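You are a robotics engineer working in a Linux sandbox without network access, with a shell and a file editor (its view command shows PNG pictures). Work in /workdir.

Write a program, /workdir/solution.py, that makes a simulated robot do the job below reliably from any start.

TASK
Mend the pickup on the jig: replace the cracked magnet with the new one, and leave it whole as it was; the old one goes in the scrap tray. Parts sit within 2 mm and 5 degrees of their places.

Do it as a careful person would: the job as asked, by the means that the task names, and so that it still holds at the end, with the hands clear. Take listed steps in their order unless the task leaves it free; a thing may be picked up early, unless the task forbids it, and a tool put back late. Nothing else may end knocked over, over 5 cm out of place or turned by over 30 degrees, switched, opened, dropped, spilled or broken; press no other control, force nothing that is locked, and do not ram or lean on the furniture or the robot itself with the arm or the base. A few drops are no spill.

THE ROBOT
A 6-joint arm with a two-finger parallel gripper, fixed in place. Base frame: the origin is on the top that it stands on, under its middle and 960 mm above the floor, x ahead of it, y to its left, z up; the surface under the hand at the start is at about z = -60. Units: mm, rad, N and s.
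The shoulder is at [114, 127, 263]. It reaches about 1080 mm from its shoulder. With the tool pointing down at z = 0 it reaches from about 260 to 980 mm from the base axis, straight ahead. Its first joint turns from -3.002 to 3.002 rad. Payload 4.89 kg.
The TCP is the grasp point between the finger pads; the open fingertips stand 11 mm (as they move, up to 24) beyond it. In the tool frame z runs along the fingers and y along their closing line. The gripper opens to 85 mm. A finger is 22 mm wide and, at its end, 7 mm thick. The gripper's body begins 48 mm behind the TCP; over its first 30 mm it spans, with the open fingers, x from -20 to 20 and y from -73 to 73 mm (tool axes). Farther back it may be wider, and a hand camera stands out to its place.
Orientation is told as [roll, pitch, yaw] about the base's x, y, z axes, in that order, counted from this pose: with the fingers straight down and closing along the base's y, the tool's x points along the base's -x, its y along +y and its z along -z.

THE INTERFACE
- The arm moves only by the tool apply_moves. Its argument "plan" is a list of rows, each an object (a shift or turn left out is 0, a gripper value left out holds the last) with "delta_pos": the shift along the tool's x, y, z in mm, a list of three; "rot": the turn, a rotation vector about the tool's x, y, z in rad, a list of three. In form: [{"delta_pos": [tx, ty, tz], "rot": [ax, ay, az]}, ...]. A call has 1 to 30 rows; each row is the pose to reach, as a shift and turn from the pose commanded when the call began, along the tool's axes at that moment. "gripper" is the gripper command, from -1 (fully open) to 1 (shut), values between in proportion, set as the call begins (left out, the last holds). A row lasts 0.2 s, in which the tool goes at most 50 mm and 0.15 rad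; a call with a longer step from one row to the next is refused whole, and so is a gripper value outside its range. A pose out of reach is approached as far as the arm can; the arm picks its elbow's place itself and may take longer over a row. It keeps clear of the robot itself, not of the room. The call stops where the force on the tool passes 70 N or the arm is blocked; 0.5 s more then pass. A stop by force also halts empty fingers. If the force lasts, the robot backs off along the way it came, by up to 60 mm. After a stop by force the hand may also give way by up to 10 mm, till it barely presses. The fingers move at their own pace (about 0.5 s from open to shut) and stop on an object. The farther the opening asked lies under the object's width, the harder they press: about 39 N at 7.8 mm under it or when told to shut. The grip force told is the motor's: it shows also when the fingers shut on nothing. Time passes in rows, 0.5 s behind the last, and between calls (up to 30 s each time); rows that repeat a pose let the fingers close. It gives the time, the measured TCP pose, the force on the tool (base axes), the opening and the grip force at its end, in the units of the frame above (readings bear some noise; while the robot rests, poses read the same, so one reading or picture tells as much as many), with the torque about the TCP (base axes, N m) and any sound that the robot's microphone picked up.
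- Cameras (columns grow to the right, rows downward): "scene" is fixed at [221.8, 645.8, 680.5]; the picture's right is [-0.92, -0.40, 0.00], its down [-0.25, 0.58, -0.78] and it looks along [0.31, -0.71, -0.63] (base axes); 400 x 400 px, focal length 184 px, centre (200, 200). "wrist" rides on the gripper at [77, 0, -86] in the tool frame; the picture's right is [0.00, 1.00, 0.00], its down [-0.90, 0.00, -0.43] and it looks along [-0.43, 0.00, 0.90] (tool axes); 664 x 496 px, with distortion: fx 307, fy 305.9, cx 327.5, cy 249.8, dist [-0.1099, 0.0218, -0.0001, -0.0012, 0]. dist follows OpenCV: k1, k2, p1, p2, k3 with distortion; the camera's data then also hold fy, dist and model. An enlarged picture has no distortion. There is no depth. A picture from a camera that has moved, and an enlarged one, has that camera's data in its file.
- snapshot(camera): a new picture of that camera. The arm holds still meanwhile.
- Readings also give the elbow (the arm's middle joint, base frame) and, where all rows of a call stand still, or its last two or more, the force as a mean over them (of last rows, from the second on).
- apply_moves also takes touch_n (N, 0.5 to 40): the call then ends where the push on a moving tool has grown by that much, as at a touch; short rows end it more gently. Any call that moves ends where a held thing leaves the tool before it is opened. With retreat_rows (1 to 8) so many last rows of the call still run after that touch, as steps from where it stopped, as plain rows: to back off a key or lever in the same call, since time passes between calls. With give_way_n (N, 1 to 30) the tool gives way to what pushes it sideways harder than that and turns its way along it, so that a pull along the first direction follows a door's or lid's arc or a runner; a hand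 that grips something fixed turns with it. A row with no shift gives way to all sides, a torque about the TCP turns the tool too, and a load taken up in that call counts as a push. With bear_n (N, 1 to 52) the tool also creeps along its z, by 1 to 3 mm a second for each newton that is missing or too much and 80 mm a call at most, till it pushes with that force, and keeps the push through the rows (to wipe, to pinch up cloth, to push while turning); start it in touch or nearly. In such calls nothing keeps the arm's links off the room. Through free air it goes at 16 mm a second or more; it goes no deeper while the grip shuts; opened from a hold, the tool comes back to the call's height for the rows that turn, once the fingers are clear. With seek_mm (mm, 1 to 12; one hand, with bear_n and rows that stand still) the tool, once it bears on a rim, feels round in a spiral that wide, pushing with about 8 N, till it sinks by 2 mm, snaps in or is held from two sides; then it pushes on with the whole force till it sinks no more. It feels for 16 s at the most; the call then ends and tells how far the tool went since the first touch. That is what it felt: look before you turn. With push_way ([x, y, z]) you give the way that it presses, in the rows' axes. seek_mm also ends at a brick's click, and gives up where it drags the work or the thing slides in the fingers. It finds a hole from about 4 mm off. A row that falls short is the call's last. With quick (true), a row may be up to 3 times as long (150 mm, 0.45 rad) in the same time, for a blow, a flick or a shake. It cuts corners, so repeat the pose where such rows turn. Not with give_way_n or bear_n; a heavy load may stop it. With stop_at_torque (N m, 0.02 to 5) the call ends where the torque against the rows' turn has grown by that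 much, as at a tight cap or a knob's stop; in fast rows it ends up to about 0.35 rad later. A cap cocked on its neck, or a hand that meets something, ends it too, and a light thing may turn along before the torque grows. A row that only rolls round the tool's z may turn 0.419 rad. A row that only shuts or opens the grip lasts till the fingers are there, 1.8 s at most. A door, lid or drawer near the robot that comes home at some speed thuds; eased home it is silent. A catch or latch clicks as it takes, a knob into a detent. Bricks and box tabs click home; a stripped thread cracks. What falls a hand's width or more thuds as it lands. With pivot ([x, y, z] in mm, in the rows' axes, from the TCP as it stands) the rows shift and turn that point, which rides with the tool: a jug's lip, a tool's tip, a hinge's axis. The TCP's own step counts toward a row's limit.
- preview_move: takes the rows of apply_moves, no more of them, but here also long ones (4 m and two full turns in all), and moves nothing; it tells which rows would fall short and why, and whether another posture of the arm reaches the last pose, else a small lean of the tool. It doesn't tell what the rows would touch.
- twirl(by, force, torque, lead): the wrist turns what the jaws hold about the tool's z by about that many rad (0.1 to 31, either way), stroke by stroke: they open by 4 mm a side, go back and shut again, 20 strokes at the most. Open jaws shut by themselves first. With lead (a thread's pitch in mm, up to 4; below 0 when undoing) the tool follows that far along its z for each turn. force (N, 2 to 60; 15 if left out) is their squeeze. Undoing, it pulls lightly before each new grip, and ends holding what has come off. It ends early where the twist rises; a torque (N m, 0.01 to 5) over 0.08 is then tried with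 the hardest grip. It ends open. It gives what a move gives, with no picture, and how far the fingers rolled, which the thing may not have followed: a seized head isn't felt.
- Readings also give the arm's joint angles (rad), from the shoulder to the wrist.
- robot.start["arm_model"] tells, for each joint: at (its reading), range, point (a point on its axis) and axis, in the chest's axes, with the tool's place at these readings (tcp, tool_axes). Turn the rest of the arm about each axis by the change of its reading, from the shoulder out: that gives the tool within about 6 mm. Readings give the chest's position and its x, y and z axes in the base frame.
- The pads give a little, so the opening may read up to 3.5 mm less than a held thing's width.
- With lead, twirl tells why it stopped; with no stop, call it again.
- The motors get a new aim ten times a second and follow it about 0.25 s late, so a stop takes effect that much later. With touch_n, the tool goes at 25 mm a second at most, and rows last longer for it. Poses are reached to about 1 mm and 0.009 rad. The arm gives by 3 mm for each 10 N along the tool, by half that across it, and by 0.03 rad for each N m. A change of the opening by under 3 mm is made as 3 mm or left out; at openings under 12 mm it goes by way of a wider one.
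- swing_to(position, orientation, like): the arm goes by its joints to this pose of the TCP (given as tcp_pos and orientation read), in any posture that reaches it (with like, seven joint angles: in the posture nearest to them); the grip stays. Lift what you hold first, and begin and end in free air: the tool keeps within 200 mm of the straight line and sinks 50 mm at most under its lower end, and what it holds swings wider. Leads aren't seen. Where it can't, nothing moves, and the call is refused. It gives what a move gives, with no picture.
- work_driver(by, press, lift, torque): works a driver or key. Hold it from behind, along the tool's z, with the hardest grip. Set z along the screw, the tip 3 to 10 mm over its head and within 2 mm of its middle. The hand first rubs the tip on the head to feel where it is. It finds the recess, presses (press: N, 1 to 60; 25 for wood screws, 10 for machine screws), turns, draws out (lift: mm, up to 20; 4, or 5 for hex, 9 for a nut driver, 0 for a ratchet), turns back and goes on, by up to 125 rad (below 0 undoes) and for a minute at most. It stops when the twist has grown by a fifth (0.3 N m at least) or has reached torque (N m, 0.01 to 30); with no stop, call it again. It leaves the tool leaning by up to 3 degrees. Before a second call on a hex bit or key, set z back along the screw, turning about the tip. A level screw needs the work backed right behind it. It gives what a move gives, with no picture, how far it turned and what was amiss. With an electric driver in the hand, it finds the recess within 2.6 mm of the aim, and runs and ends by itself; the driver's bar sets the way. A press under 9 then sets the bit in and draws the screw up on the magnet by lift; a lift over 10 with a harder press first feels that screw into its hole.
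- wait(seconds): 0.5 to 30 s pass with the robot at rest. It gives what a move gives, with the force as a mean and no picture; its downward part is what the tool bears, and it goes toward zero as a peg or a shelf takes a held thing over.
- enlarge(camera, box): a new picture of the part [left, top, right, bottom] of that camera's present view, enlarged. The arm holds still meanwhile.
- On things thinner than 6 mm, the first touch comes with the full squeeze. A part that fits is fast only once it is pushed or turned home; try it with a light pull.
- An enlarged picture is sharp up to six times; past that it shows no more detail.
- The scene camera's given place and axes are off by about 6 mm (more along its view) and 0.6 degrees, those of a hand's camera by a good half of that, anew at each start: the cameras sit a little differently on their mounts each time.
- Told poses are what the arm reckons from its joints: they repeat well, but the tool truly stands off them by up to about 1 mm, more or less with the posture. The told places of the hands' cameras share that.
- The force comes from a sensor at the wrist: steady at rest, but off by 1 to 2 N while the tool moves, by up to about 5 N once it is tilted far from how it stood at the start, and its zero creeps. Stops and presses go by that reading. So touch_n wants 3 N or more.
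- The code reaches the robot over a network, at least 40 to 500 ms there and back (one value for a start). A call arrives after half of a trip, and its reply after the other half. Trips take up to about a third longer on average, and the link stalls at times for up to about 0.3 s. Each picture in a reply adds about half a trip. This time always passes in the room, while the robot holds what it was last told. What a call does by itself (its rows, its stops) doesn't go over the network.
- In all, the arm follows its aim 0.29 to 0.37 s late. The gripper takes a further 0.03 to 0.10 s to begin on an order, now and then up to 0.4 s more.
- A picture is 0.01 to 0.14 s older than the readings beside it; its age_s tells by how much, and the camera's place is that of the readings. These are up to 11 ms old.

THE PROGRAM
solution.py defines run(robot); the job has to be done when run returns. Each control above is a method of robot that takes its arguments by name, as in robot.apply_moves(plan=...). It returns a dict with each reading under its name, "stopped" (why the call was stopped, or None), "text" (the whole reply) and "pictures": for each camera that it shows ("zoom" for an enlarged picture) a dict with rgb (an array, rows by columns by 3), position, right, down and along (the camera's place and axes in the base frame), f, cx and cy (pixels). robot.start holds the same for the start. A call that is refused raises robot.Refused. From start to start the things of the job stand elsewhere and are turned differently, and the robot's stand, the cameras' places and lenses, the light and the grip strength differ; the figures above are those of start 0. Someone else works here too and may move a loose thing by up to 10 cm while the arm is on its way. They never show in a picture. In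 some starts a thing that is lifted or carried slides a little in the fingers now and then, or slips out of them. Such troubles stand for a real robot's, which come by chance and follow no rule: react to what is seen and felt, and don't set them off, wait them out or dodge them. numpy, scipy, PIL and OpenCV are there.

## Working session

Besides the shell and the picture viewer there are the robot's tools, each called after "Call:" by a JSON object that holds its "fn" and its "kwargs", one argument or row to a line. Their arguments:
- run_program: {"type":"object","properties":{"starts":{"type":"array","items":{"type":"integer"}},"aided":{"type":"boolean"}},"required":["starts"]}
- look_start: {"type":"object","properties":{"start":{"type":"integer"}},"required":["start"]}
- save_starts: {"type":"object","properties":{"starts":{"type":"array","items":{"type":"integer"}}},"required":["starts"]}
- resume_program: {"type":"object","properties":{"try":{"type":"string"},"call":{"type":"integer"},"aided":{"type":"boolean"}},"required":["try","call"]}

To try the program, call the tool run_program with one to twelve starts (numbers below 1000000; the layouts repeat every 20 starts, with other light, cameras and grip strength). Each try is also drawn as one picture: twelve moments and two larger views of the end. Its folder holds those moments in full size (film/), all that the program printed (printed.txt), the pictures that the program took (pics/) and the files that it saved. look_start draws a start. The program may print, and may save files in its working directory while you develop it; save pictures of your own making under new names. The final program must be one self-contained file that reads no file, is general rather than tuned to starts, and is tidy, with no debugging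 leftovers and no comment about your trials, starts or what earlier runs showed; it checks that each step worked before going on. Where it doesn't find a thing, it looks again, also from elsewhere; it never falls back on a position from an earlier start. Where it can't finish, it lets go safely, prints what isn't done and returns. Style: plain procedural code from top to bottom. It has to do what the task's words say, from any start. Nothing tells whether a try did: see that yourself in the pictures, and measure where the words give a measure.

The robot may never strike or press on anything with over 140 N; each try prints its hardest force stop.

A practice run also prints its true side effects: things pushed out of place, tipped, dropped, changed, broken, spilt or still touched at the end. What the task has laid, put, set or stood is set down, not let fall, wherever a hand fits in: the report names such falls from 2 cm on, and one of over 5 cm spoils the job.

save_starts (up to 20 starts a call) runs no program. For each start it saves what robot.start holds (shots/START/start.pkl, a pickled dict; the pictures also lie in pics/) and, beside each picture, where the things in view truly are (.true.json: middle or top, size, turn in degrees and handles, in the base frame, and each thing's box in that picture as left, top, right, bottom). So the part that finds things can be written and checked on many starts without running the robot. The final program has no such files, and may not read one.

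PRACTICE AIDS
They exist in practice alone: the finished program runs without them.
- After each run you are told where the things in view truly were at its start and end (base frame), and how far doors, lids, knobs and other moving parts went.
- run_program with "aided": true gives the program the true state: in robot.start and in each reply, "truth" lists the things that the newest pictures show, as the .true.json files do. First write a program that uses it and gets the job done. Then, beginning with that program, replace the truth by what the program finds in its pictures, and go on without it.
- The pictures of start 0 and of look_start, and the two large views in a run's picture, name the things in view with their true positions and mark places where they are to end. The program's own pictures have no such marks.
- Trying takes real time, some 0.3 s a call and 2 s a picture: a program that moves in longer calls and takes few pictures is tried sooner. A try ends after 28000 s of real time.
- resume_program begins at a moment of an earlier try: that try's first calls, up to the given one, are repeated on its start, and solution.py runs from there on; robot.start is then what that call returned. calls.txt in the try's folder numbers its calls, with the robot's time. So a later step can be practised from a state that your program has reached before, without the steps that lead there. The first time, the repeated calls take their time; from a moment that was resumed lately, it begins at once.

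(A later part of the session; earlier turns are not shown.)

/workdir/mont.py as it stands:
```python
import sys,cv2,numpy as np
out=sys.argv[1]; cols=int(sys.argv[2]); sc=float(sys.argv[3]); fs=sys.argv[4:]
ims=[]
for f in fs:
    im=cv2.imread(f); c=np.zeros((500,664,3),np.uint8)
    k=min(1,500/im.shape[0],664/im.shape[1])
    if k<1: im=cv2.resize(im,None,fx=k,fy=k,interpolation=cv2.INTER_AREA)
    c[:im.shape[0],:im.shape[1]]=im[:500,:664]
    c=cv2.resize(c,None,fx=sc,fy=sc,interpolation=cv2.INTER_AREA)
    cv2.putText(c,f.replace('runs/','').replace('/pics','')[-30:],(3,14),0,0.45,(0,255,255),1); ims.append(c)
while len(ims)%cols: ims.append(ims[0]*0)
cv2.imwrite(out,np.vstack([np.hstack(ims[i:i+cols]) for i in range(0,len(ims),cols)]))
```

Call:
{"fn": "run_program", "kwargs": {
  "starts": [1,2,3,5]
}}

```text
start 1: the program ran to its end; ended at 513 s after 311 calls; force stops 0; side effects: none; picture: runs/015_start1/film.png
truly, at the start (base frame, mm): new magnet middle [698.0, 256.0, -57.0], turned 139.0 degrees; pickup cover middle [605.0, 160.0, -30.0], turned 180.0 degrees; hum scrap top [371.0, 97.0, -56.0], turned 174.0 degrees
truly, at the end (base frame, mm): pickup cover middle [605.0, 160.0, -30.0], turned 180.0 degrees; hum scrap top [371.0, 97.0, -56.0], turned 174.0 degrees; pickup chart middle [705.0, 32.0, -32.0], turned 180.0 degrees; magnet rest middle [755.0, 200.0, -53.0], turned 180.0 degrees; scrap tray middle [371.0, 97.0, -46.0], turned 174.0 degrees; sponge middle [590.0, -100.0, -44.0]; rewound cream pickup middle [751.0, -113.0, -51.0], turned 174.0 degrees; maple offcut middle [410.0, -120.0, -50.0], turned 180.0 degrees; open tin of wax middle [530.0, -240.0, -52.0], turned 180.0 degrees
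truly, parts that move: tone knob turns from 0 (shut) to 280 (open) degrees: 140 at the start, 140 to 140 on the way, 140 at the end; volume knob turns from 0 (shut) to 280 (open) degrees: 140 at the start, 140 to 140 on the way, 140 at the end; pickup switch turns from -24 (shut) to 24 (open) degrees: 0 at the start, 0 to 0 on the way, 0 at the end
Trying to find the pickup, the new magnet and the tray: the scrap tray is not in sight.
Trying to find the pickup, the new magnet and the tray: the scrap tray is not in sight.
Done: the new magnet is in the closed pickup and the cracked one is in the scrap tray.

start 2: the program ran to its end; ended at 370 s after 255 calls; force stops 0; side effects: none; picture: runs/015_start2/film.png
truly, at the start (base frame, mm): new magnet middle [887.0, 175.0, -55.0], turned -61.0 degrees; pickup cover middle [755.0, 160.0, -30.0], turned -180.0 degrees; hum scrap top [575.0, 56.0, -56.0], turned -142.0 degrees; maple offcut middle [560.0, -120.0, -50.0], turned -180.0 degrees; scrap tray middle [575.0, 56.0, -46.0], turned -142.0 degrees; open tin of wax middle [680.0, -240.0, -52.0], turned -180.0 degrees; sponge middle [740.0, -100.0, -44.0]; masking tape middle [560.0, -340.0, -47.0], turned -180.0 degrees
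truly, at the end (base frame, mm): pickup cover middle [755.0, 160.0, -30.0], turned 180.0 degrees; cracked magnet middle [575.0, 54.0, -53.0], turned -142.0 degrees; hum scrap top [575.0, 56.0, -56.0], turned -142.0 degrees; magnet rest middle [887.0, 138.0, -53.0], turned 178.0 degrees; pickup chart middle [855.0, 32.0, -32.0], turned -180.0 degrees; scrap tray middle [575.0, 56.0, -46.0], turned -142.0 degrees; sponge middle [740.0, -100.0, -44.0]; rewound cream pickup middle [901.0, -113.0, -51.0], turned 174.0 degrees; maple offcut middle [560.0, -120.0, -50.0], turned -180.0 degrees; tone knob middle [1163.0, 57.0, -4.0], turned to 140.0 degrees (shut 0.0, open 280.0); open tin of wax middle [680.0, -240.0, -52.0], turned -180.0 degrees
truly, parts that move: tone knob turns from 0 (shut) to 280 (open) degrees: 140 at the start, 140 to 140 on the way, 140 at the end
Done: the new magnet is in the closed pickup and the cracked one is in the scrap tray.

start 3: the program ran to its end; ended at 281 s after 176 calls; force stops 0; side effects: none; picture: runs/015_start3/film.png
truly, at the start (base frame, mm): new magnet middle [619.0, 92.0, -50.0], turned 32.0 degrees; pickup cover middle [555.0, 110.0, -30.0], turned 180.0 degrees; hum scrap top [390.0, 99.0, -56.0], turned -166.0 degrees; scrap tray middle [390.0, 99.0, -46.0], turned -166.0 degrees; magnet rest middle [705.0, 150.0, -53.0], turned 180.0 degrees; pickup chart middle [655.0, -18.0, -32.0], turned 180.0 degrees
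truly, at the end (base frame, mm): new magnet middle [612.0, 74.0, -54.0], turned 32.0 degrees; black coil middle [410.0, -18.0, -54.0], turned -180.0 degrees; cream coil middle [555.0, 164.0, -54.0], turned -180.0 degrees; pickup cover middle [790.0, 122.0, -51.0], turned 180.0 degrees; cracked magnet middle [389.0, 96.0, -53.0], turned -166.0 degrees; hum scrap top [390.0, 99.0, -56.0], turned -166.0 degrees; tone knob middle [963.0, 7.0, -4.0], turned to 140.0 degrees (shut 0.0, open 280.0); pickup chart middle [655.0, -18.0, -32.0], turned 180.0 degrees; volume knob middle [1002.0, 20.0, -4.0], turned to 140.0 degrees (shut 0.0, open 280.0); rewound cream pickup middle [701.0, -163.0, -51.0], turned 174.0 degrees; magnet rest middle [705.0, 150.0, -53.0], turned 180.0 degrees; pickup switch middle [1048.0, 45.0, 2.0], turned to 0.0 degrees (shut -24.0, open 24.0); solder reel middle [810.0, -240.0, -45.0], turned 180.0 degrees; soldering iron middle [970.0, -250.0, -23.0], turned -90.0 degrees; guitar body middle [1075.0, 140.0, -31.0], turned -167.0 degrees; sponge middle [540.0, -150.0, -44.0]
truly, parts that move: tone knob turns from 0 (shut) to 280 (open) degrees: 140 at the start, 140 to 140 on the way, 140 at the end; volume knob turns from 0 (shut) to 280 (open) degrees: 140 at the start, 140 to 140 on the way, 140 at the end; pickup switch turns from -24 (shut) to 24 (open) degrees: 0 at the start, 0 to 0 on the way, 0 at the end
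Trying to put the new magnet in: the fingers did not get hold of the new magnet.
Trying to put the new magnet in: the new magnet is not in sight.
Trying to put the new magnet in: the new magnet is not in sight.
Not done: put the new magnet in; put the black coil back; put the cream coil back; click the cover on.

start 5: the program ran to its end; ended at 398 s after 272 calls; force stops 0; side effects: none; picture: runs/015_start5/film.png
truly, at the start (base frame, mm): new magnet middle [568.0, 247.0, -57.0], turned -121.0 degrees; pickup cover middle [655.0, 160.0, -30.0], turned 180.0 degrees; hum scrap top [486.0, 134.0, -56.0], turned 159.0 degrees; scrap tray middle [486.0, 134.0, -46.0], turned 159.0 degrees
truly, at the end (base frame, mm): pickup cover middle [655.0, 160.0, -30.0], turned -180.0 degrees; cracked magnet middle [485.0, 135.0, -53.0], turned 159.0 degrees; hum scrap top [486.0, 134.0, -56.0], turned 159.0 degrees; pickup chart middle [755.0, 31.0, -32.0], turned 180.0 degrees; magnet rest middle [805.0, 200.0, -53.0], turned 180.0 degrees; scrap tray middle [486.0, 134.0, -46.0], turned 159.0 degrees; sponge middle [640.0, -100.0, -44.0]; rewound cream pickup middle [801.0, -113.0, -51.0], turned 174.0 degrees; maple offcut middle [460.0, -120.0, -50.0], turned 180.0 degrees
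truly, parts that move: tone knob turns from 0 (shut) to 280 (open) degrees: 140 at the start, 140 to 140 on the way, 140 at the end; volume knob turns from 0 (shut) to 280 (open) degrees: 140 at the start, 140 to 140 on the way, 140 at the end; pickup switch turns from -24 (shut) to 24 (open) degrees: 0 at the start, 0 to 0 on the way, 0 at the end
Trying to put the black coil back: the black coil is not in sight.
Done: the new magnet is in the closed pickup and the cracked one is in the scrap tray.
```

```bash
cd /workdir; for s in 1 3; do echo "#### $s"; grep -v '^  move' runs/015_start$s/log.txt | grep -v '^ways' | cut -c1-170; done
```

```text
#### 1
===== find the pickup, the new magnet and the tray
jig 0.9972 [600.631 160.435 -56.174   0.      0.     -0.007] 1.0
calib [ 3.1981  0.2824  3.8983 -0.0009  0.0032 -0.0022  4.2277 -0.6928  0.0024] [604.854 159.712 -60.3     0.      0.     -0.005] [0.71 0.98 0.72 0.99 0.26]
seek new magnet 1.0 [696.1  255.96 -55.3    0.     0.    -0.73]
loose new magnet 1.0 [697.881 255.4   -60.66    0.027  -0.107  -0.724] 1.0
      [697.802 255.202 -60.801   0.014   0.003  -0.727] 0.014 0.58
===== find the pickup, the new magnet and the tray
jig 0.9980366 [604.741 159.517 -59.875  -0.      0.     -0.004] 0.990909090909091
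calib [ 2.5028 -0.8499  3.7757 -0.0064  0.0051 -0.0007  0.0261  0.1032 -0.0013] [604.767 159.62  -60.2     0.      0.     -0.006] [0.76 0.85 0.71 0.99 0.71]
loose new magnet 1.0 [697.618 255.887 -61.413   0.066  -0.073  -0.723] 1.0
      [697.045 255.882 -58.911   0.008   0.028  -0.729] 0.028 0.92
===== find the pickup, the new magnet and the tray
jig 0.9969624 [604.621 159.207 -59.705  -0.      0.     -0.006] 1.0
calib [ 2.6056 -0.2845  4.0667 -0.0032  0.005  -0.0031  0.0817  0.3555  0.0022] [604.705 159.562 -60.4     0.      0.     -0.004] [0.77 0.94 0.71 0.99 0.44]
loose new magnet 1.0 [697.865 255.63  -61.598   0.059  -0.056  -0.723] 1.0
      [697.244 255.605 -58.938  -0.012   0.037  -0.726] 0.038 0.92
tray [370.7   97.56 -60.4    0.     0.    -0.11] [124.94765472  95.60510254]
===== take the cover off
seated cover [ 0.292 -0.18  -0.     0.    -0.    -0.001] 0.81 free [ 0.323 -0.174 -0.42  -0.001  0.004  0.   ] 0.86
held cover [-1.12  -0.115  0.515  0.002  0.018  0.005] 0.7 tight [-0.32  -0.056 -0.01  -0.     0.     0.001] 0.56
set down cover [536.93  82.3  -60.4    0.     0.    -0.  ] -0.10000575303212855
===== take the cream coil off
seated cream coil [ 0.169 -0.027 -0.     0.     0.    -0.004] 0.95 free [ 0.155 -0.168 -0.61   0.019 -0.003  0.003] 0.99
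held cream coil [-0.442 -0.472 -0.292  0.006  0.001  0.006] 1.0 tight [-0.429 -0.315 -0.03   0.001 -0.     0.006] 1.0
set down cream coil [604.9  214.56 -60.4    0.     0.    -0.  ] 0.19999770888987456
===== take the black coil off
seated black coil [-0.023 -0.242 -0.    -0.    -0.     0.002] 1.0 free [-0.044 -0.827 -0.467 -0.025  0.001  0.001] 1.0
held black coil [-0.354 -0.757 -0.25  -0.017  0.001  0.   ] 1.0 tight [-0.339 -0.375 -0.026 -0.    -0.     0.001] 1.0
set down black coil [497.4  214.94 -60.4    0.     0.    -0.  ] 0.1999975355219874
===== put the cracked magnet in the scrap tray
tray [368.7   97.56 -60.4    0.     0.    -0.09] [115.24465942  96.63874054]
seated cracked magnet [ 0.36   0.146 -0.     0.     0.    -0.005] 0.65 free [-2.738 -0.013  5.365 -0.008  0.075 -0.003] 0.83
floor 0.3750002195441411
held cracked magnet [-1.27   0.292  1.296 -0.001  0.031 -0.004] 0.77 tight [-0.122  0.187  0.    -0.     0.    -0.001] 0.69
set down cracked magnet [368.7   97.56 -56.4    0.     0.    -0.09] 0.4750000005780777
tray [368.7   97.56 -60.4    0.     0.    -0.11] [115.069664    97.62147522]
in tray [-0.17999697  0.2474986 ] 0.9181818181818182
===== put the new magnet in
spacers [-0.081 -0.12  -0.     0.     0.    -0.   ] 1.0
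loose new magnet 1.0 [697.642 255.548 -60.524  -0.011  -0.113  -0.724] 1.0
      [697.157 255.797 -58.916   0.01    0.033  -0.726] 0.034 0.92
floor 0.2750000000000057
held new magnet [-1.478 -0.14   2.126 -0.     0.041 -0.002] 0.8 tight [ 0.275 -0.309  0.003  0.    -0.     0.003] 0.65
held new magnet [-1.553 -0.558  1.841 -0.     0.041 -0.002] 0.79 tight [ 0.068 -0.725 -0.001  0.    -0.     0.002] 0.63
held new magnet [ 1.031  0.121 -0.358  0.    -0.037 -0.   ] 0.78 tight [ 0.209  0.119 -0.005  0.    -0.    -0.001] 0.76
lower True 5.69 [-0.537  0.268  5.692  0.     0.002 -0.002]
slid in [-0.  -0.9]
lower True 2.49 [-1.334 -0.335  2.492  0.     0.002 -0.002]
slid in [1.8 0. ]
lower True 0.69 [-0.435 -0.231  0.692  0.     0.002 -0.002]
seated new magnet [ 0.247 -0.093 -0.     0.     0.    -0.003] 0.88 free [ 0.014 -0.111  0.057 -0.004  0.014 -0.004] 0.95
===== put the black coil back
loose black coil 0.98 [495.802 215.231 -60.588  -0.003   0.006  -0.002] 1.0
      [495.962 215.227 -60.058  -0.001   0.002  -0.002] 0.002 1.0
held black coil [-0.638 -0.633 -0.348 -0.015  0.001  0.002] 1.0 tight [-0.618 -0.2   -0.028 -0.    -0.     0.003] 1.0
held black coil [-0.581 -0.411 -0.693 -0.005  0.001  0.001] 1.0 tight [-0.545  0.207 -0.023  0.    -0.     0.003] 1.0
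held black coil [-0.215 -0.548 -0.682 -0.008  0.002 -0.001] 1.0 tight [-0.162  0.097 -0.023  0.    -0.     0.   ] 1.0
settle [ 0.896  1.16   0.407  0.    -0.002 -0.002]
lower True 0.51 [ 0.847 -0.524  0.511  0.004 -0.002  0.003]
seated black coil [ 0.712 -0.547 -0.    -0.    -0.     0.002] 1.0 free [ 0.691 -1.024 -0.302 -0.025  0.001  0.002] 1.0
===== put the cream coil back
loose cream coil 1.0 [603.499 214.998 -60.582   0.016   0.019  -0.004] 0.72
      [603.73  214.964 -60.237   0.016  -0.001  -0.002] 0.016 0.72
held cream coil [ 0.719 -0.531 -0.377 -0.003  0.001  0.   ] 1.0 tight [ 0.746 -0.205 -0.021  0.     0.     0.001] 0.99
held cream coil [ 0.617 -0.461 -0.828 -0.003  0.001  0.001] 0.95 tight [ 0.642  0.209 -0.025  0.001 -0.     0.001] 0.9
held cream coil [-0.052 -0.514 -1.291 -0.001  0.002  0.   ] 1.0 tight [ 0.031  0.508 -0.023  0.001 -0.     0.003] 0.87
settle [-0.54  -0.802  0.773  0.     0.005  0.003]
lower True 0.45 [-0.381 -0.102  0.454  0.005 -0.002 -0.002]
seated cream coil [-0.793 -0.609 -0.     0.     0.    -0.008] 0.97 free [-0.814 -0.645 -0.402  0.02   0.    -0.004] 0.99
===== click the cover on
loose cover 1.0 [537.13   82.497 -59.922  -0.003  -0.02   -0.003] 1.0
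      [536.419  82.409 -60.181  -0.003   0.039  -0.005] 0.039 0.9
held cover [-0.146 -0.102 -0.04  -0.     0.011 -0.001] 0.82 tight [ 0.191 -0.105 -0.009 -0.     0.001 -0.   ] 0.62
held cover [-0.033  0.    -0.384 -0.001  0.008  0.   ] 0.62 tight [ 0.08   0.022 -0.003 -0.    -0.    -0.001] 0.6
held cover [ 0.008 -0.183 -0.277  0.003  0.01   0.001] 0.82 tight [ 0.247 -0.257 -0.014 -0.     0.    -0.001] 0.62
lower True 1.57 [-0.416 -0.151  1.573 -0.001  0.001  0.001]
press heard: snap [-5.8 -0.9 23. ] [ 0.309  0.052 -3.127 -0.001 -0.     0.001]
seated cover [-0.244  0.008 -0.    -0.    -0.    -0.   ] 0.76 free [-0.208  0.039 -0.516 -0.001  0.005  0.001] 0.87
#### 3
===== find the pickup, the new magnet and the tray
jig 0.9805769 [557.912 107.219 -60.51   -0.     -0.      0.002] 0.9090909090909091
calib [-2.0341 -4.1113 -1.1577 -0.0062 -0.0019 -0.0014 -2.5142  3.4176  0.0009] [555.392 110.632 -59.9     0.      0.      0.003] [0.69 0.93 0.67 0.91 0.58]
seek new magnet 0.95 [620.39  90.63 -54.9    0.     0.     0.59]
loose new magnet 0.95 [618.793  92.323 -53.621  -0.035   0.243   0.562] 0.93
      [618.204  92.6   -54.366   0.088   0.181   0.555] 0.199 0.72
tray [389.39  96.63 -59.9    0.     0.     0.24] [121.26780701  94.58889008]
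===== take the cover off
seated cover [-0.6    0.245 -0.    -0.    -0.     0.   ] 0.91 free [-0.412  0.252 -0.067  0.    -0.008 -0.001] 0.9
held cover [-0.185  0.328 -0.474 -0.001 -0.01   0.   ] 0.81 tight [-0.67   0.268  0.013  0.    -0.002  0.003] 0.78
set down cover [790.36 123.73 -59.9    0.     0.     0.  ] 0.09999931638668613
===== take the cream coil off
seated cream coil [ 0.154  0.384 -0.     0.    -0.     0.002] 0.99 free [ 0.237  0.596  0.094  0.014 -0.011  0.009] 0.99
held cream coil [-0.259 -0.094 -0.324 -0.008 -0.     0.001] 1.0 tight [-0.266  0.255 -0.004 -0.     0.     0.   ] 1.0
set down cream coil [555.25 165.63 -59.9    0.     0.     0.  ] -0.10000152917999827
===== take the black coil off
seated black coil [ 0.324  0.598 -0.    -0.     0.     0.003] 1.0 free [ 0.293  0.07  -0.331 -0.028  0.004  0.   ] 1.0
held black coil [ 0.178 -0.146 -0.184 -0.015  0.001 -0.001] 1.0 tight [ 0.186  0.164 -0.02  -0.     0.     0.   ] 1.0
set down black coil [410.72 -17.24 -59.9    0.     0.     0.  ] -0.4000022106848533
===== put the cracked magnet in the scrap tray
tray [389.39  96.63 -59.9    0.     0.     0.24] [113.50666046  94.1038208 ]
seated cracked magnet [-0.175  0.094  0.     0.    -0.     0.003] 0.57 free [-3.12   0.267  5.271  0.001  0.056  0.001] 0.85
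floor 0.37499944250949824
held cracked magnet [-1.297 -0.139  0.879  0.001  0.007  0.012] 0.66 tight [-0.685 -0.145  0.011  0.    -0.001  0.014] 0.68
set down cracked magnet [389.39  96.63 -55.9    0.     0.     0.24] -0.024999999312512955
tray [389.39  96.63 -59.9    0.     0.     0.24] [113.991745   93.6187439]
in tray [0.09440613 0.20720052] 1.0
===== put the new magnet in
spacers [-0.585  0.18   0.    -0.    -0.     0.   ] 1.0
loose new magnet 0.96 [618.777  92.181 -53.901  -0.019   0.24    0.561] 0.93
      [618.644  92.684 -51.495   0.06    0.291   0.546] 0.294 0.82
awkward True 0.0 -0.052536208374391435
===== put the new magnet in
spacers [-0.682  0.008  0.    -0.    -0.     0.001] 0.921875
loose new magnet 0.82 [583.458 110.55  -58.045  -0.1    -0.053  -1.555] 0.45
seek new magnet 0.88 [554.89 162.68 -54.9    0.     0.     0.24]
loose new magnet 0.82 [544.736 121.686 -61.559   0.008   0.071  -0.007] 0.52
      [544.594 121.626 -61.588  -0.001   0.132  -0.019] 0.132 0.25
seek new magnet 0.82 [583.64 108.93 -54.9    0.     0.    -1.57]
seek new magnet 0.82 [518.64 108.93 -54.9    0.     0.    -1.57]
seek new magnet 0.8 [536.14 107.68 -54.9    0.     0.    -0.59]
seek new magnet 0.79 [609.89  73.93 -54.9    0.     0.     0.52]
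seek new magnet 0.78 [606.14 110.18 -54.9    0.     0.     0.17]
seek new magnet 0.88 [554.89 163.93 -54.9    0.     0.    -0.24]
seek new magnet 0.85 [518.64 103.93 -54.9    0.     0.    -1.57]
seek new magnet 0.83 [551.14 103.93 -54.9    0.     0.    -1.01]
seek new magnet 0.88 [554.89 163.93 -54.9    0.     0.    -0.24]
seek new magnet 0.84 [606.14 116.43 -54.9    0.     0.    -0.66]
seek new magnet 0.82 [526.14 110.18 -54.9    0.     0.    -1.57]
seek new magnet 0.89 [552.39 163.93 -54.9    0.     0.    -0.17]
seek new magnet 0.87 [978.64 -16.07 -54.9    0.     0.    -0.52]
seek new magnet 0.85 [969.89   8.93 -54.9    0.     0.     1.15]
===== put the new magnet in
spacers [-0.593  0.278  0.     0.    -0.    -0.   ] 0.90625
loose new magnet 0.82 [583.609 110.304 -57.688  -0.111  -0.053  -1.553] 0.45
seek new magnet 0.88 [553.64 162.68 -54.9    0.     0.     0.24]
loose new magnet 0.81 [544.716 121.817 -61.471   0.006   0.05   -0.002] 0.55
      [544.721 121.288 -61.778  -0.072   0.002   0.008] 0.072 0.18
seek new magnet 0.8 [582.39 108.93 -54.9    0.     0.    -1.57]
seek new magnet 0.8 [812.39 122.68 -54.9    0.     0.    -0.87]
seek new magnet 0.8 [537.39 107.68 -54.9    0.     0.    -0.59]
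seek new magnet 0.79 [609.89  73.93 -54.9    0.     0.     0.52]
seek new magnet 0.77 [501.14 108.93 -54.9    0.     0.     0.52]
seek new magnet 0.88 [554.89 163.93 -54.9    0.     0.    -0.24]
seek new magnet 0.84 [518.64 103.93 -54.9    0.     0.    -1.57]
seek new magnet 0.83 [551.14 103.93 -54.9    0.     0.    -1.01]
seek new magnet 0.87 [552.39 162.68 -54.9    0.     0.    -0.24]
seek new magnet 0.83 [526.14 111.43 -54.9    0.     0.    -1.57]
seek new magnet 0.83 [606.14 117.68 -54.9    0.     0.    -0.59]
seek new magnet 0.9 [551.14 163.93 -54.9    0.     0.    -0.17]
seek new magnet 0.86 [976.14 -14.82 -54.9    0.     0.    -0.59]
seek new magnet 0.84 [968.64   6.43 -54.9    0.     0.     1.29]
```

```bash
cd /workdir; grep -v '^  move' runs/015_start5/log.txt | grep -v '^ways' | awk '/black coil off/{f=1} f' | cut -c1-170 | head -50; grep -n "awkward" -A4 -B8 runs/015_start3/log.txt | cut -c1-200; ls runs/015_start3/pics | grep png | tr '\n' ' '; ls runs/015_start1/pics | grep png | head -24 | tr '\n' ' '
```

```text
===== take the black coil off
seated black coil [ 0.113  0.171 -0.    -0.     0.    -0.003] 1.0 free [ 0.088 -0.06  -0.03  -0.019  0.003 -0.004] 1.0
held black coil [ 0.645 -0.344 -0.332 -0.01   0.001 -0.   ] 1.0 tight [ 0.652  0.028 -0.026 -0.     0.     0.001] 1.0
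set down black coil [792.54 155.66 -60.2    0.     0.     0.  ] -0.20000005992534398
===== put the cracked magnet in the scrap tray
tray [485.03 134.32 -60.2    0.     0.    -0.37] [114.74834442  94.4712677 ]
seated cracked magnet [-0.042  0.038 -0.     0.     0.    -0.005] 0.87 free [-3.013  0.077  5.093 -0.004  0.064 -0.001] 0.79
floor 0.47500154780883896
held cracked magnet [-0.781  0.821  0.354 -0.     0.01  -0.002] 0.78 tight [-0.47   0.811 -0.013 -0.     0.001 -0.   ] 0.74
set down cracked magnet [485.03 134.32 -56.2    0.     0.    -0.37] 0.5750000031795359
tray [485.03 134.32 -60.2    0.     0.    -0.37] [114.72969818  94.77046967]
in tray [-0.14925506  1.05855598] 1.0
===== put the new magnet in
spacers [-0.168  0.266  0.    -0.    -0.     0.   ] 1.0
loose new magnet 1.0 [568.051 247.765 -60.403   0.079  -0.042   1.039] 1.0
      [568.334 247.792 -59.84   -0.01    0.006   1.036] 0.012 0.16
seek new magnet 1.0 [566.76 246.71 -55.2    0.     0.     1.01]
loose new magnet 1.0 [567.997 248.006 -60.219   0.074  -0.064   1.038] 1.0
      [568.15  248.001 -60.262  -0.006   0.004   1.037] 0.007 0.6
floor 0.2749999999999986
held new magnet [-0.32  -0.028 -0.428 -0.    -0.001  0.003] 0.69 tight [-0.579 -0.014 -0.015 -0.     0.001  0.002] 0.69
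held new magnet [-0.193  0.411 -0.436 -0.001 -0.003 -0.007] 0.78 tight [-0.499  0.419 -0.013 -0.     0.001 -0.007] 0.81
held new magnet [ 1.163  0.053 -0.163  0.    -0.044  0.005] 0.76 tight [ 0.28   0.062 -0.009  0.     0.     0.007] 0.75
lower True -0.12 [ 0.376  0.715 -0.119 -0.001  0.001  0.004]
seated new magnet [ 0.593  0.213 -0.    -0.     0.     0.01 ] 0.86 free [-1.568  0.031  3.659  0.     0.046  0.011] 0.82
===== put the black coil back
loose black coil 1.0 [792.954 155.555 -60.518  -0.003   0.004  -0.   ] 1.0
      [792.993 155.852 -60.33    0.023   0.     -0.   ] 0.023 0.45
seek black coil 1.0 [792.62 155.99 -49.2    0.     0.     0.03]
loose black coil 1.0 [793.073 155.563 -60.598  -0.001   0.001  -0.   ] 1.0
      [793.089 155.882 -60.169   0.027  -0.001  -0.   ] 0.027 0.42
seek black coil 0.71 [772.62 155.99 -49.2    0.     0.    -0.1 ]
seek black coil 0.7 [812.62 155.99 -49.2    0.     0.    -0.1 ]
seek black coil 0.99 [792.62 155.99 -49.2    0.     0.    -0.03]
seek black coil 0.71 [772.62 154.74 -49.2    0.     0.     0.1 ]
seek black coil 0.71 [812.62 155.99 -49.2    0.     0.     0.1 ]
seek black coil 1.0 [792.62 155.99 -49.2    0.     0.    -0.03]
seek black coil 0.71 [772.62 154.74 -49.2    0.     0.     0.1 ]
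seek black coil 0.71 [812.62 155.99 -49.2    0.     0.     0.1 ]
seek black coil 1.0 [792.62 155.99 -49.2    0.     0.     0.03]
seek black coil 0.71 [812.62 155.99 -49.2    0.     0.     0.1 ]
seek black coil 0.7 [772.62 155.99 -49.2    0.     0.    -0.1 ]
seek black coil 0.88 [792.62 153.49 -49.2    0.     0.    -0.03]
seek black coil 0.67 [772.62 157.24 -49.2    0.     0.    -0.17]
seek black coil 0.65 [812.62 153.49 -49.2    0.     0.    -0.17]
===== put the black coil back
loose black coil 1.0 [793.184 155.804 -60.499   0.004   0.     -0.   ] 1.0
      [793.084 155.887 -59.712   0.01    0.002  -0.   ] 0.011 1.0
held black coil [ 0.908 -0.291 -0.021 -0.004 -0.    -0.001] 1.0 tight [ 0.904 -0.233 -0.003 -0.    -0.    -0.002] 1.0
held black coil [ 0.81  -0.28  -0.038 -0.004  0.001 -0.001] 1.0 tight [ 0.82  -0.212 -0.005 -0.     0.     0.   ] 1.0
105-loose new magnet 0.96 [618.777  92.181 -53.901  -0.019   0.24    0.561] 0.93
106-  move [618.777  92.181  26.299   0.      0.      0.569] -> [618.6, 92.0, 27.0] [0.0, -0.002, 0.573] [0.4, -0.2, -0.9] [0.0, 0.04, 0.0] 85.3 None 193.5 []
107-      [618.644  92.684 -51.495   0.06    0.291   0.546] 0.294 0.82
108-ways [(0.03, True, 0.0), (0.36, False, 18.0), (0.5, False, 0.0), (0.5, False, 6.0), (0.5, False, -6.0), (0.48, False, 12.0), (0.5, False, -12.0), (0.5, False, -18.0)]
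109-  move [628.805  93.414  25.1    -0.262   0.134  -1.038] -> [628.4, 93.4, 25.2] [-0.265, 0.135, -1.039] [0.0, -1.6, 0.4] [0.22, -0.01, -0.06] 65.9 None 198.6 []
110-  move [628.805  93.414   7.205  -0.262   0.134  -1.038] -> [628.8, 93.3, 7.6] [-0.265, 0.135, -1.039] [-0.1, -0.9, 0.3] [0.13, -0.04, -0.01] 65.9 None 199.6 []
111-  move [628.805  93.414 -17.795  -0.262   0.134  -1.038] -> [628.7, 93.2, -17.0] [-0.265, 0.134, -1.037] [0.1, -0.3, -0.2] [0.05, 0.02, 0.01] 65.9 None 201.4 []
112-  move [624.476  93.103 -32.153  -0.262   0.134  -1.038] -> [623.8, 92.9, -32.0] [-0.265, 0.134, -1.037] [-0.1, -0.8, 0.5] [0.12, -0.02, -0.01] 65.9 None 205.4 []
113:awkward True 0.0 -0.052536208374391435
114-  move [624.563  93.11  -31.866  -0.262   0.134  -1.038] -> [623.8, 92.9, -31.9] [-0.265, 0.134, -1.037] [-0.2, -0.8, 0.4] [0.13, -0.04, -0.01] 65.9 None 206.4 []
115-  move [624.563  93.11   25.1    -0.262   0.134  -1.038] -> [624.3, 92.9, 25.4] [-0.264, 0.134, -1.042] [-0.8, -0.8, -0.2] [0.12, -0.1, -0.04] 67.7 None 212.0 []
116-===== put the new magnet in
117-  move [555.392 110.632  25.1     0.      0.      0.003] -> [554.8, 110.4, 25.5] [-0.004, 0.002, 0.005] [-0.2, -0.4, -0.4] [0.05, -0.05, 0.0] 85.3 None 215.9 []
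000_scene.png 000_wrist.png 003_wrist.png 006_zoom.png 017_zoom.png 020_zoom.png 022_zoom.png 025_zoom.png 027_zoom.png 029_wrist.png 032_zoom.png 035_zoom.png 037_wrist.png 040_wrist.png 042_zoom.png 049_zoom.png 063_wrist.png 067_zoom.png 071_zoom.png 078_zoom.png 091_wrist.png 095_zoom.png 101_zoom.png 114_wrist.png 116_wrist.png 120_zoom.png 128_zoom.png 140_zoom.png 143_wrist.png 146_zoom.png 150_zoom.png 152_zoom.png 167_zoom.png 171_zoom.png 173_wrist.png 175_zoom.png 177_zoom.png 180_wrist.png 182_wrist.png 184_wrist.png 186_wrist.png 191_zoom.png 194_zoom.png 196_wrist.png 198_zoom.png 201_zoom.png 203_wrist.png 205_wrist.png 207_wrist.png 209_wrist.png 000_scene.png 000_wrist.png 003_wrist.png 006_zoom.png 018_zoom.png 020_zoom.png 023_zoom.png 025_zoom.png 028_zoom.png 030_wrist.png 033_zoom.png 035_zoom.png 038_wrist.png 040_wrist.png 043_wrist.png 045_wrist.png 048_wrist.png 053_wrist.png 055_zoom.png 066_zoom.png 069_zoom.png 071_zoom.png 074_zoom.png 076_zoom.png 
```

```bash
cd /workdir; python3 mont.py m.png 3 0.75 runs/015_start3/pics/{150_zoom,152_zoom,171_zoom,173_wrist}.png runs/015_start1/pics/{028_zoom,038_wrist,040_wrist,043_wrist,045_wrist}.png
```

```text
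(no output)
```

View /workdir/m.png

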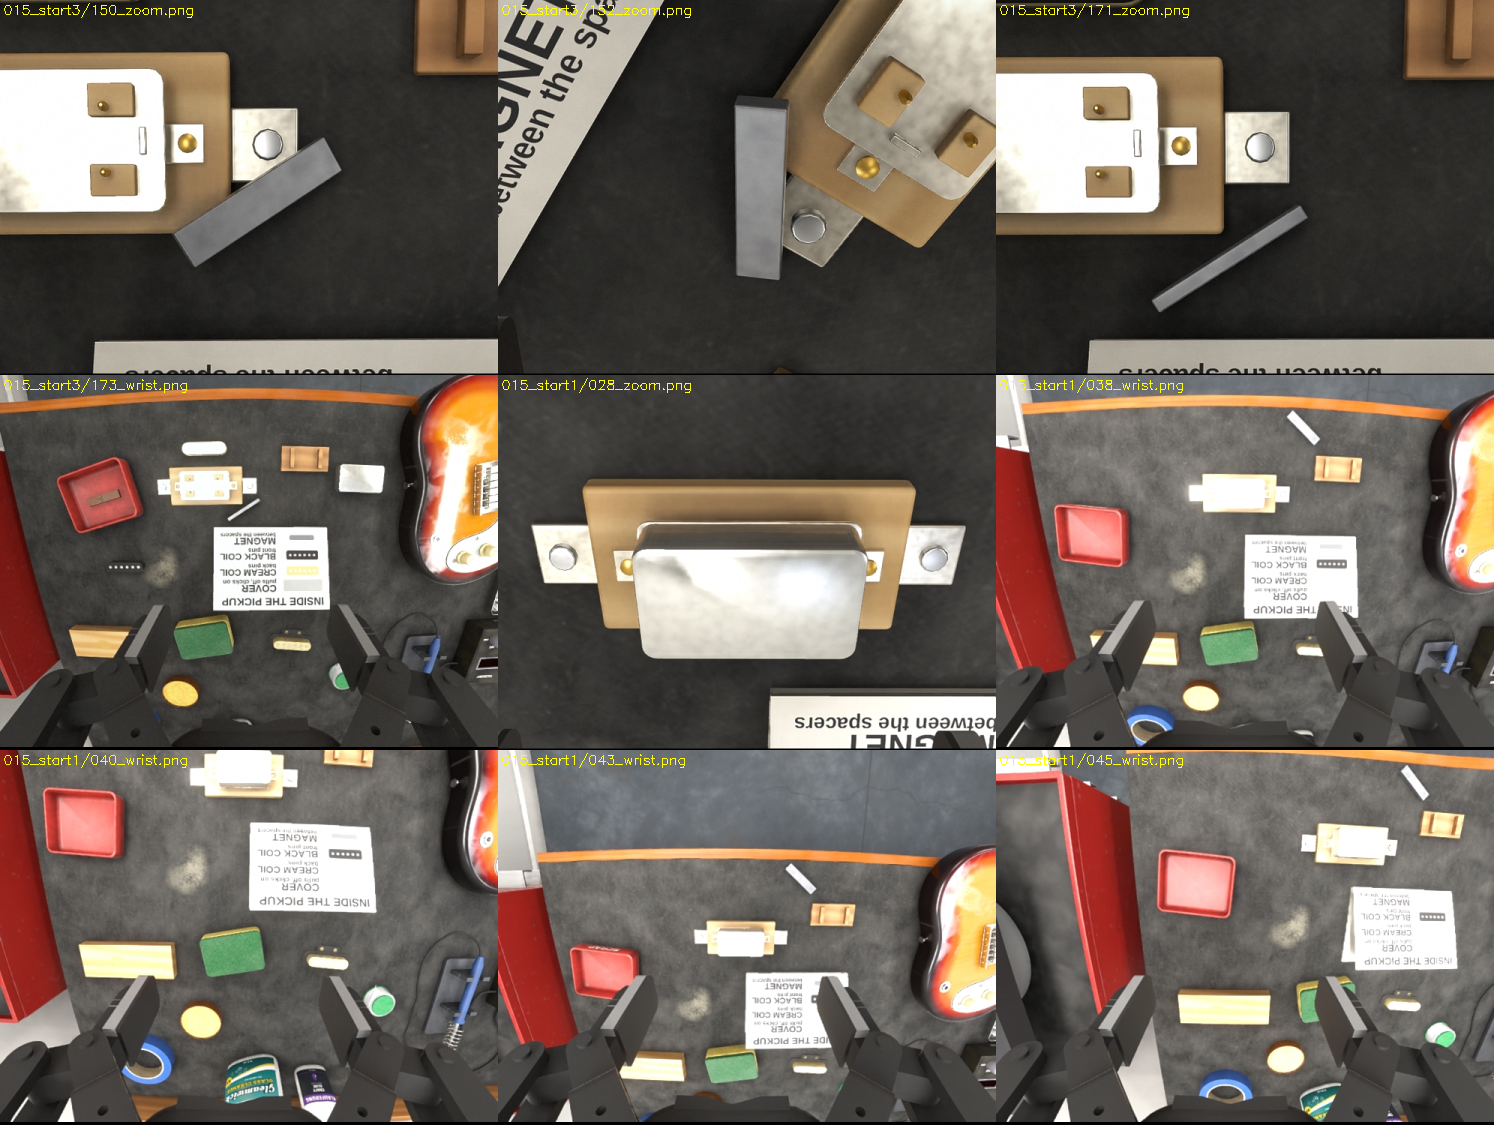

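```bash
cd /workdir; sed -n 150,164p runs/015_start3/calls.txt; grep -v '^  move' runs/015_start2/log.txt | grep -A14 "put the new magnet" | cut -c1-190; cp solution.py sol_dev.py; cat > solution.py <<'P'
import numpy as np
def run(robot):
    still=[{'delta_pos':[0,0,0],'rot':[0,0,0]}]
    robot.enlarge(camera='wrist',box=[182,110,482,335])
    for w in (62,59,56,53,45,0):
        r=robot.apply_moves(plan=still,gripper=1-2*w/85)
        print(w,r['grip_width'],r['gripper_force'],r['force'],r['tcp_pos'],r['stopped'])
        robot.enlarge(camera='wrist',box=[182,110,482,335])
P
```

```text
150 238.2 s snapshot
151 241.1 s apply_moves
152 241.2 s snapshot
153 244.8 s apply_moves
154 244.9 s snapshot
155 246.8 s apply_moves
156 250.4 s apply_moves
157 251.4 s apply_moves
158 251.5 s enlarge
159 252.6 s apply_moves
160 256.2 s apply_moves
161 256.4 s enlarge
162 258.5 s apply_moves
163 258.6 s snapshot
164 261.4 s apply_moves
===== put the new magnet in
spacers [-0.675  0.382  0.    -0.    -0.    -0.   ] 1.0
loose new magnet 1.0 [887.672 174.612 -58.008   0.008  -0.183  -1.054] 0.99
      [887.205 173.995 -57.645  -0.098  -0.05   -1.067] 0.105 0.92
ways [(0.01, False, 0.0), (0.0, False, -6.0), (0.0, False, -12.0), (0.0, False, -18.0), (0.11, False, 6.0), (0.23, False, 12.0), (0.39, False, 18.0), (0.5, True, 0.0)]
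awkward False 0.0 0.09259622241269305
set down new magnet [550.05 219.09 -60.3    0.     0.     0.  ] 1.097473930373397
loose new magnet 1.0 [549.578 218.707 -62.015  -0.006  -0.028   0.001] 1.0
      [549.812 218.763 -60.494   0.009   0.001   0.001] 0.009 0.69
ways [(0.0, False, 0.0), (0.0, False, -6.0), (0.0, False, 6.0), (0.0, True, 0.0), (0.0, False, -12.0), (0.0, False, 12.0), (0.0, False, -18.0), (0.0, False, 18.0)]
floor 0.2749999999999915
held new magnet [-0.845 -0.446  0.192  0.     0.004  0.003] 0.76 tight [-0.702 -0.458 -0.01   0.     0.001  0.004] 0.78
held new magnet [-1.456 -0.332  1.411 -0.     0.019  0.001] 0.81 tight [-0.442 -0.364 -0.003 -0.     0.     0.005] 0.77
held new magnet [ 1.065  0.2   -0.672 -0.    -0.045 -0.002] 0.75 tight [-0.074  0.23  -0.005 -0.     0.    -0.004] 0.69
lower True 0.23 [ 0.519 -0.375  0.228 -0.     0.001  0.004]
```

```bash
cd /workdir; awk '$2>200 && $2<213' runs/015_start3/calls.txt
```

```text
128 201.4 s apply_moves
129 205.4 s apply_moves
130 206.4 s apply_moves
131 207.6 s apply_moves
132 210.0 s apply_moves
133 212.0 s apply_moves
```

Call:
{"fn": "resume_program", "kwargs": {
  "try": "runs/015_start3",
  "call": 130
}}

```text
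start 3: the program ran to its end; ended at 216 s after 13 calls; force stops 0; side effects: hum magnet is still touched; picture: runs/016_start3/film.png
truly, at the start (base frame, mm): new magnet middle [619.0, 92.0, -50.0], turned 32.0 degrees; pickup cover middle [555.0, 110.0, -30.0], turned 180.0 degrees; hum scrap top [390.0, 99.0, -56.0], turned -166.0 degrees; scrap tray middle [390.0, 99.0, -46.0], turned -166.0 degrees; magnet rest middle [705.0, 150.0, -53.0], turned 180.0 degrees; pickup chart middle [655.0, -18.0, -32.0], turned 180.0 degrees
truly, at the end (base frame, mm): new magnet middle [605.0, 81.0, -47.0], turned 29.0 degrees; black coil middle [410.0, -18.0, -54.0], turned -180.0 degrees; cream coil middle [555.0, 164.0, -54.0], turned -180.0 degrees; pickup cover middle [790.0, 122.0, -51.0], turned 180.0 degrees; cracked magnet middle [389.0, 96.0, -53.0], turned -166.0 degrees; hum scrap top [390.0, 99.0, -56.0], turned -166.0 degrees; magnet rest middle [705.0, 150.0, -53.0], turned 180.0 degrees; pickup chart middle [655.0, -18.0, -32.0], turned 180.0 degrees; scrap tray middle [390.0, 99.0, -46.0], turned -166.0 degrees; sponge middle [540.0, -150.0, -44.0]; rewound cream pickup middle [701.0, -163.0, -51.0], turned 174.0 degrees; maple offcut middle [360.0, -170.0, -50.0], turned 180.0 degrees; open tin of wax middle [480.0, -290.0, -52.0], turned 180.0 degrees; guitar body middle [1075.0, 140.0, -31.0], turned -167.0 degrees
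truly, parts that move: tone knob turns from 0 (shut) to 280 (open) degrees: 140 at the start, 140 to 140 on the way, 140 at the end
62 61.9 0.0 [-0.1, 0.2, 0.9] [624.3, 92.9, -31.4] None
59 59.0 0.2 [-0.5, -1.2, 1.0] [624.1, 93.0, -31.2] None
56 56.9 1.7 [-0.1, -0.4, 0.8] [624.2, 93.0, -31.0] None
53 51.5 0.2 [-0.5, -1.2, 3.9] [624.5, 93.1, -30.8] None
45 44.6 0.2 [-0.4, -0.8, 4.0] [624.8, 93.2, -30.8] None
0 18.0 36.0 [3.5, -4.7, 18.6] [627.7, 91.6, -23.4] None
```

```bash
cd /workdir; d=$(ls -d runs/* | tail -1); ls $d/pics; python3 mont.py m.png 4 0.55 $d/pics/*zoom.png
```

```text
161_zoom.json
161_zoom.png
163_zoom.json
163_zoom.png
166_zoom.json
166_zoom.png
168_zoom.json
168_zoom.png
170_zoom.json
170_zoom.png
172_zoom.json
172_zoom.png
174_zoom.json
174_zoom.png
```

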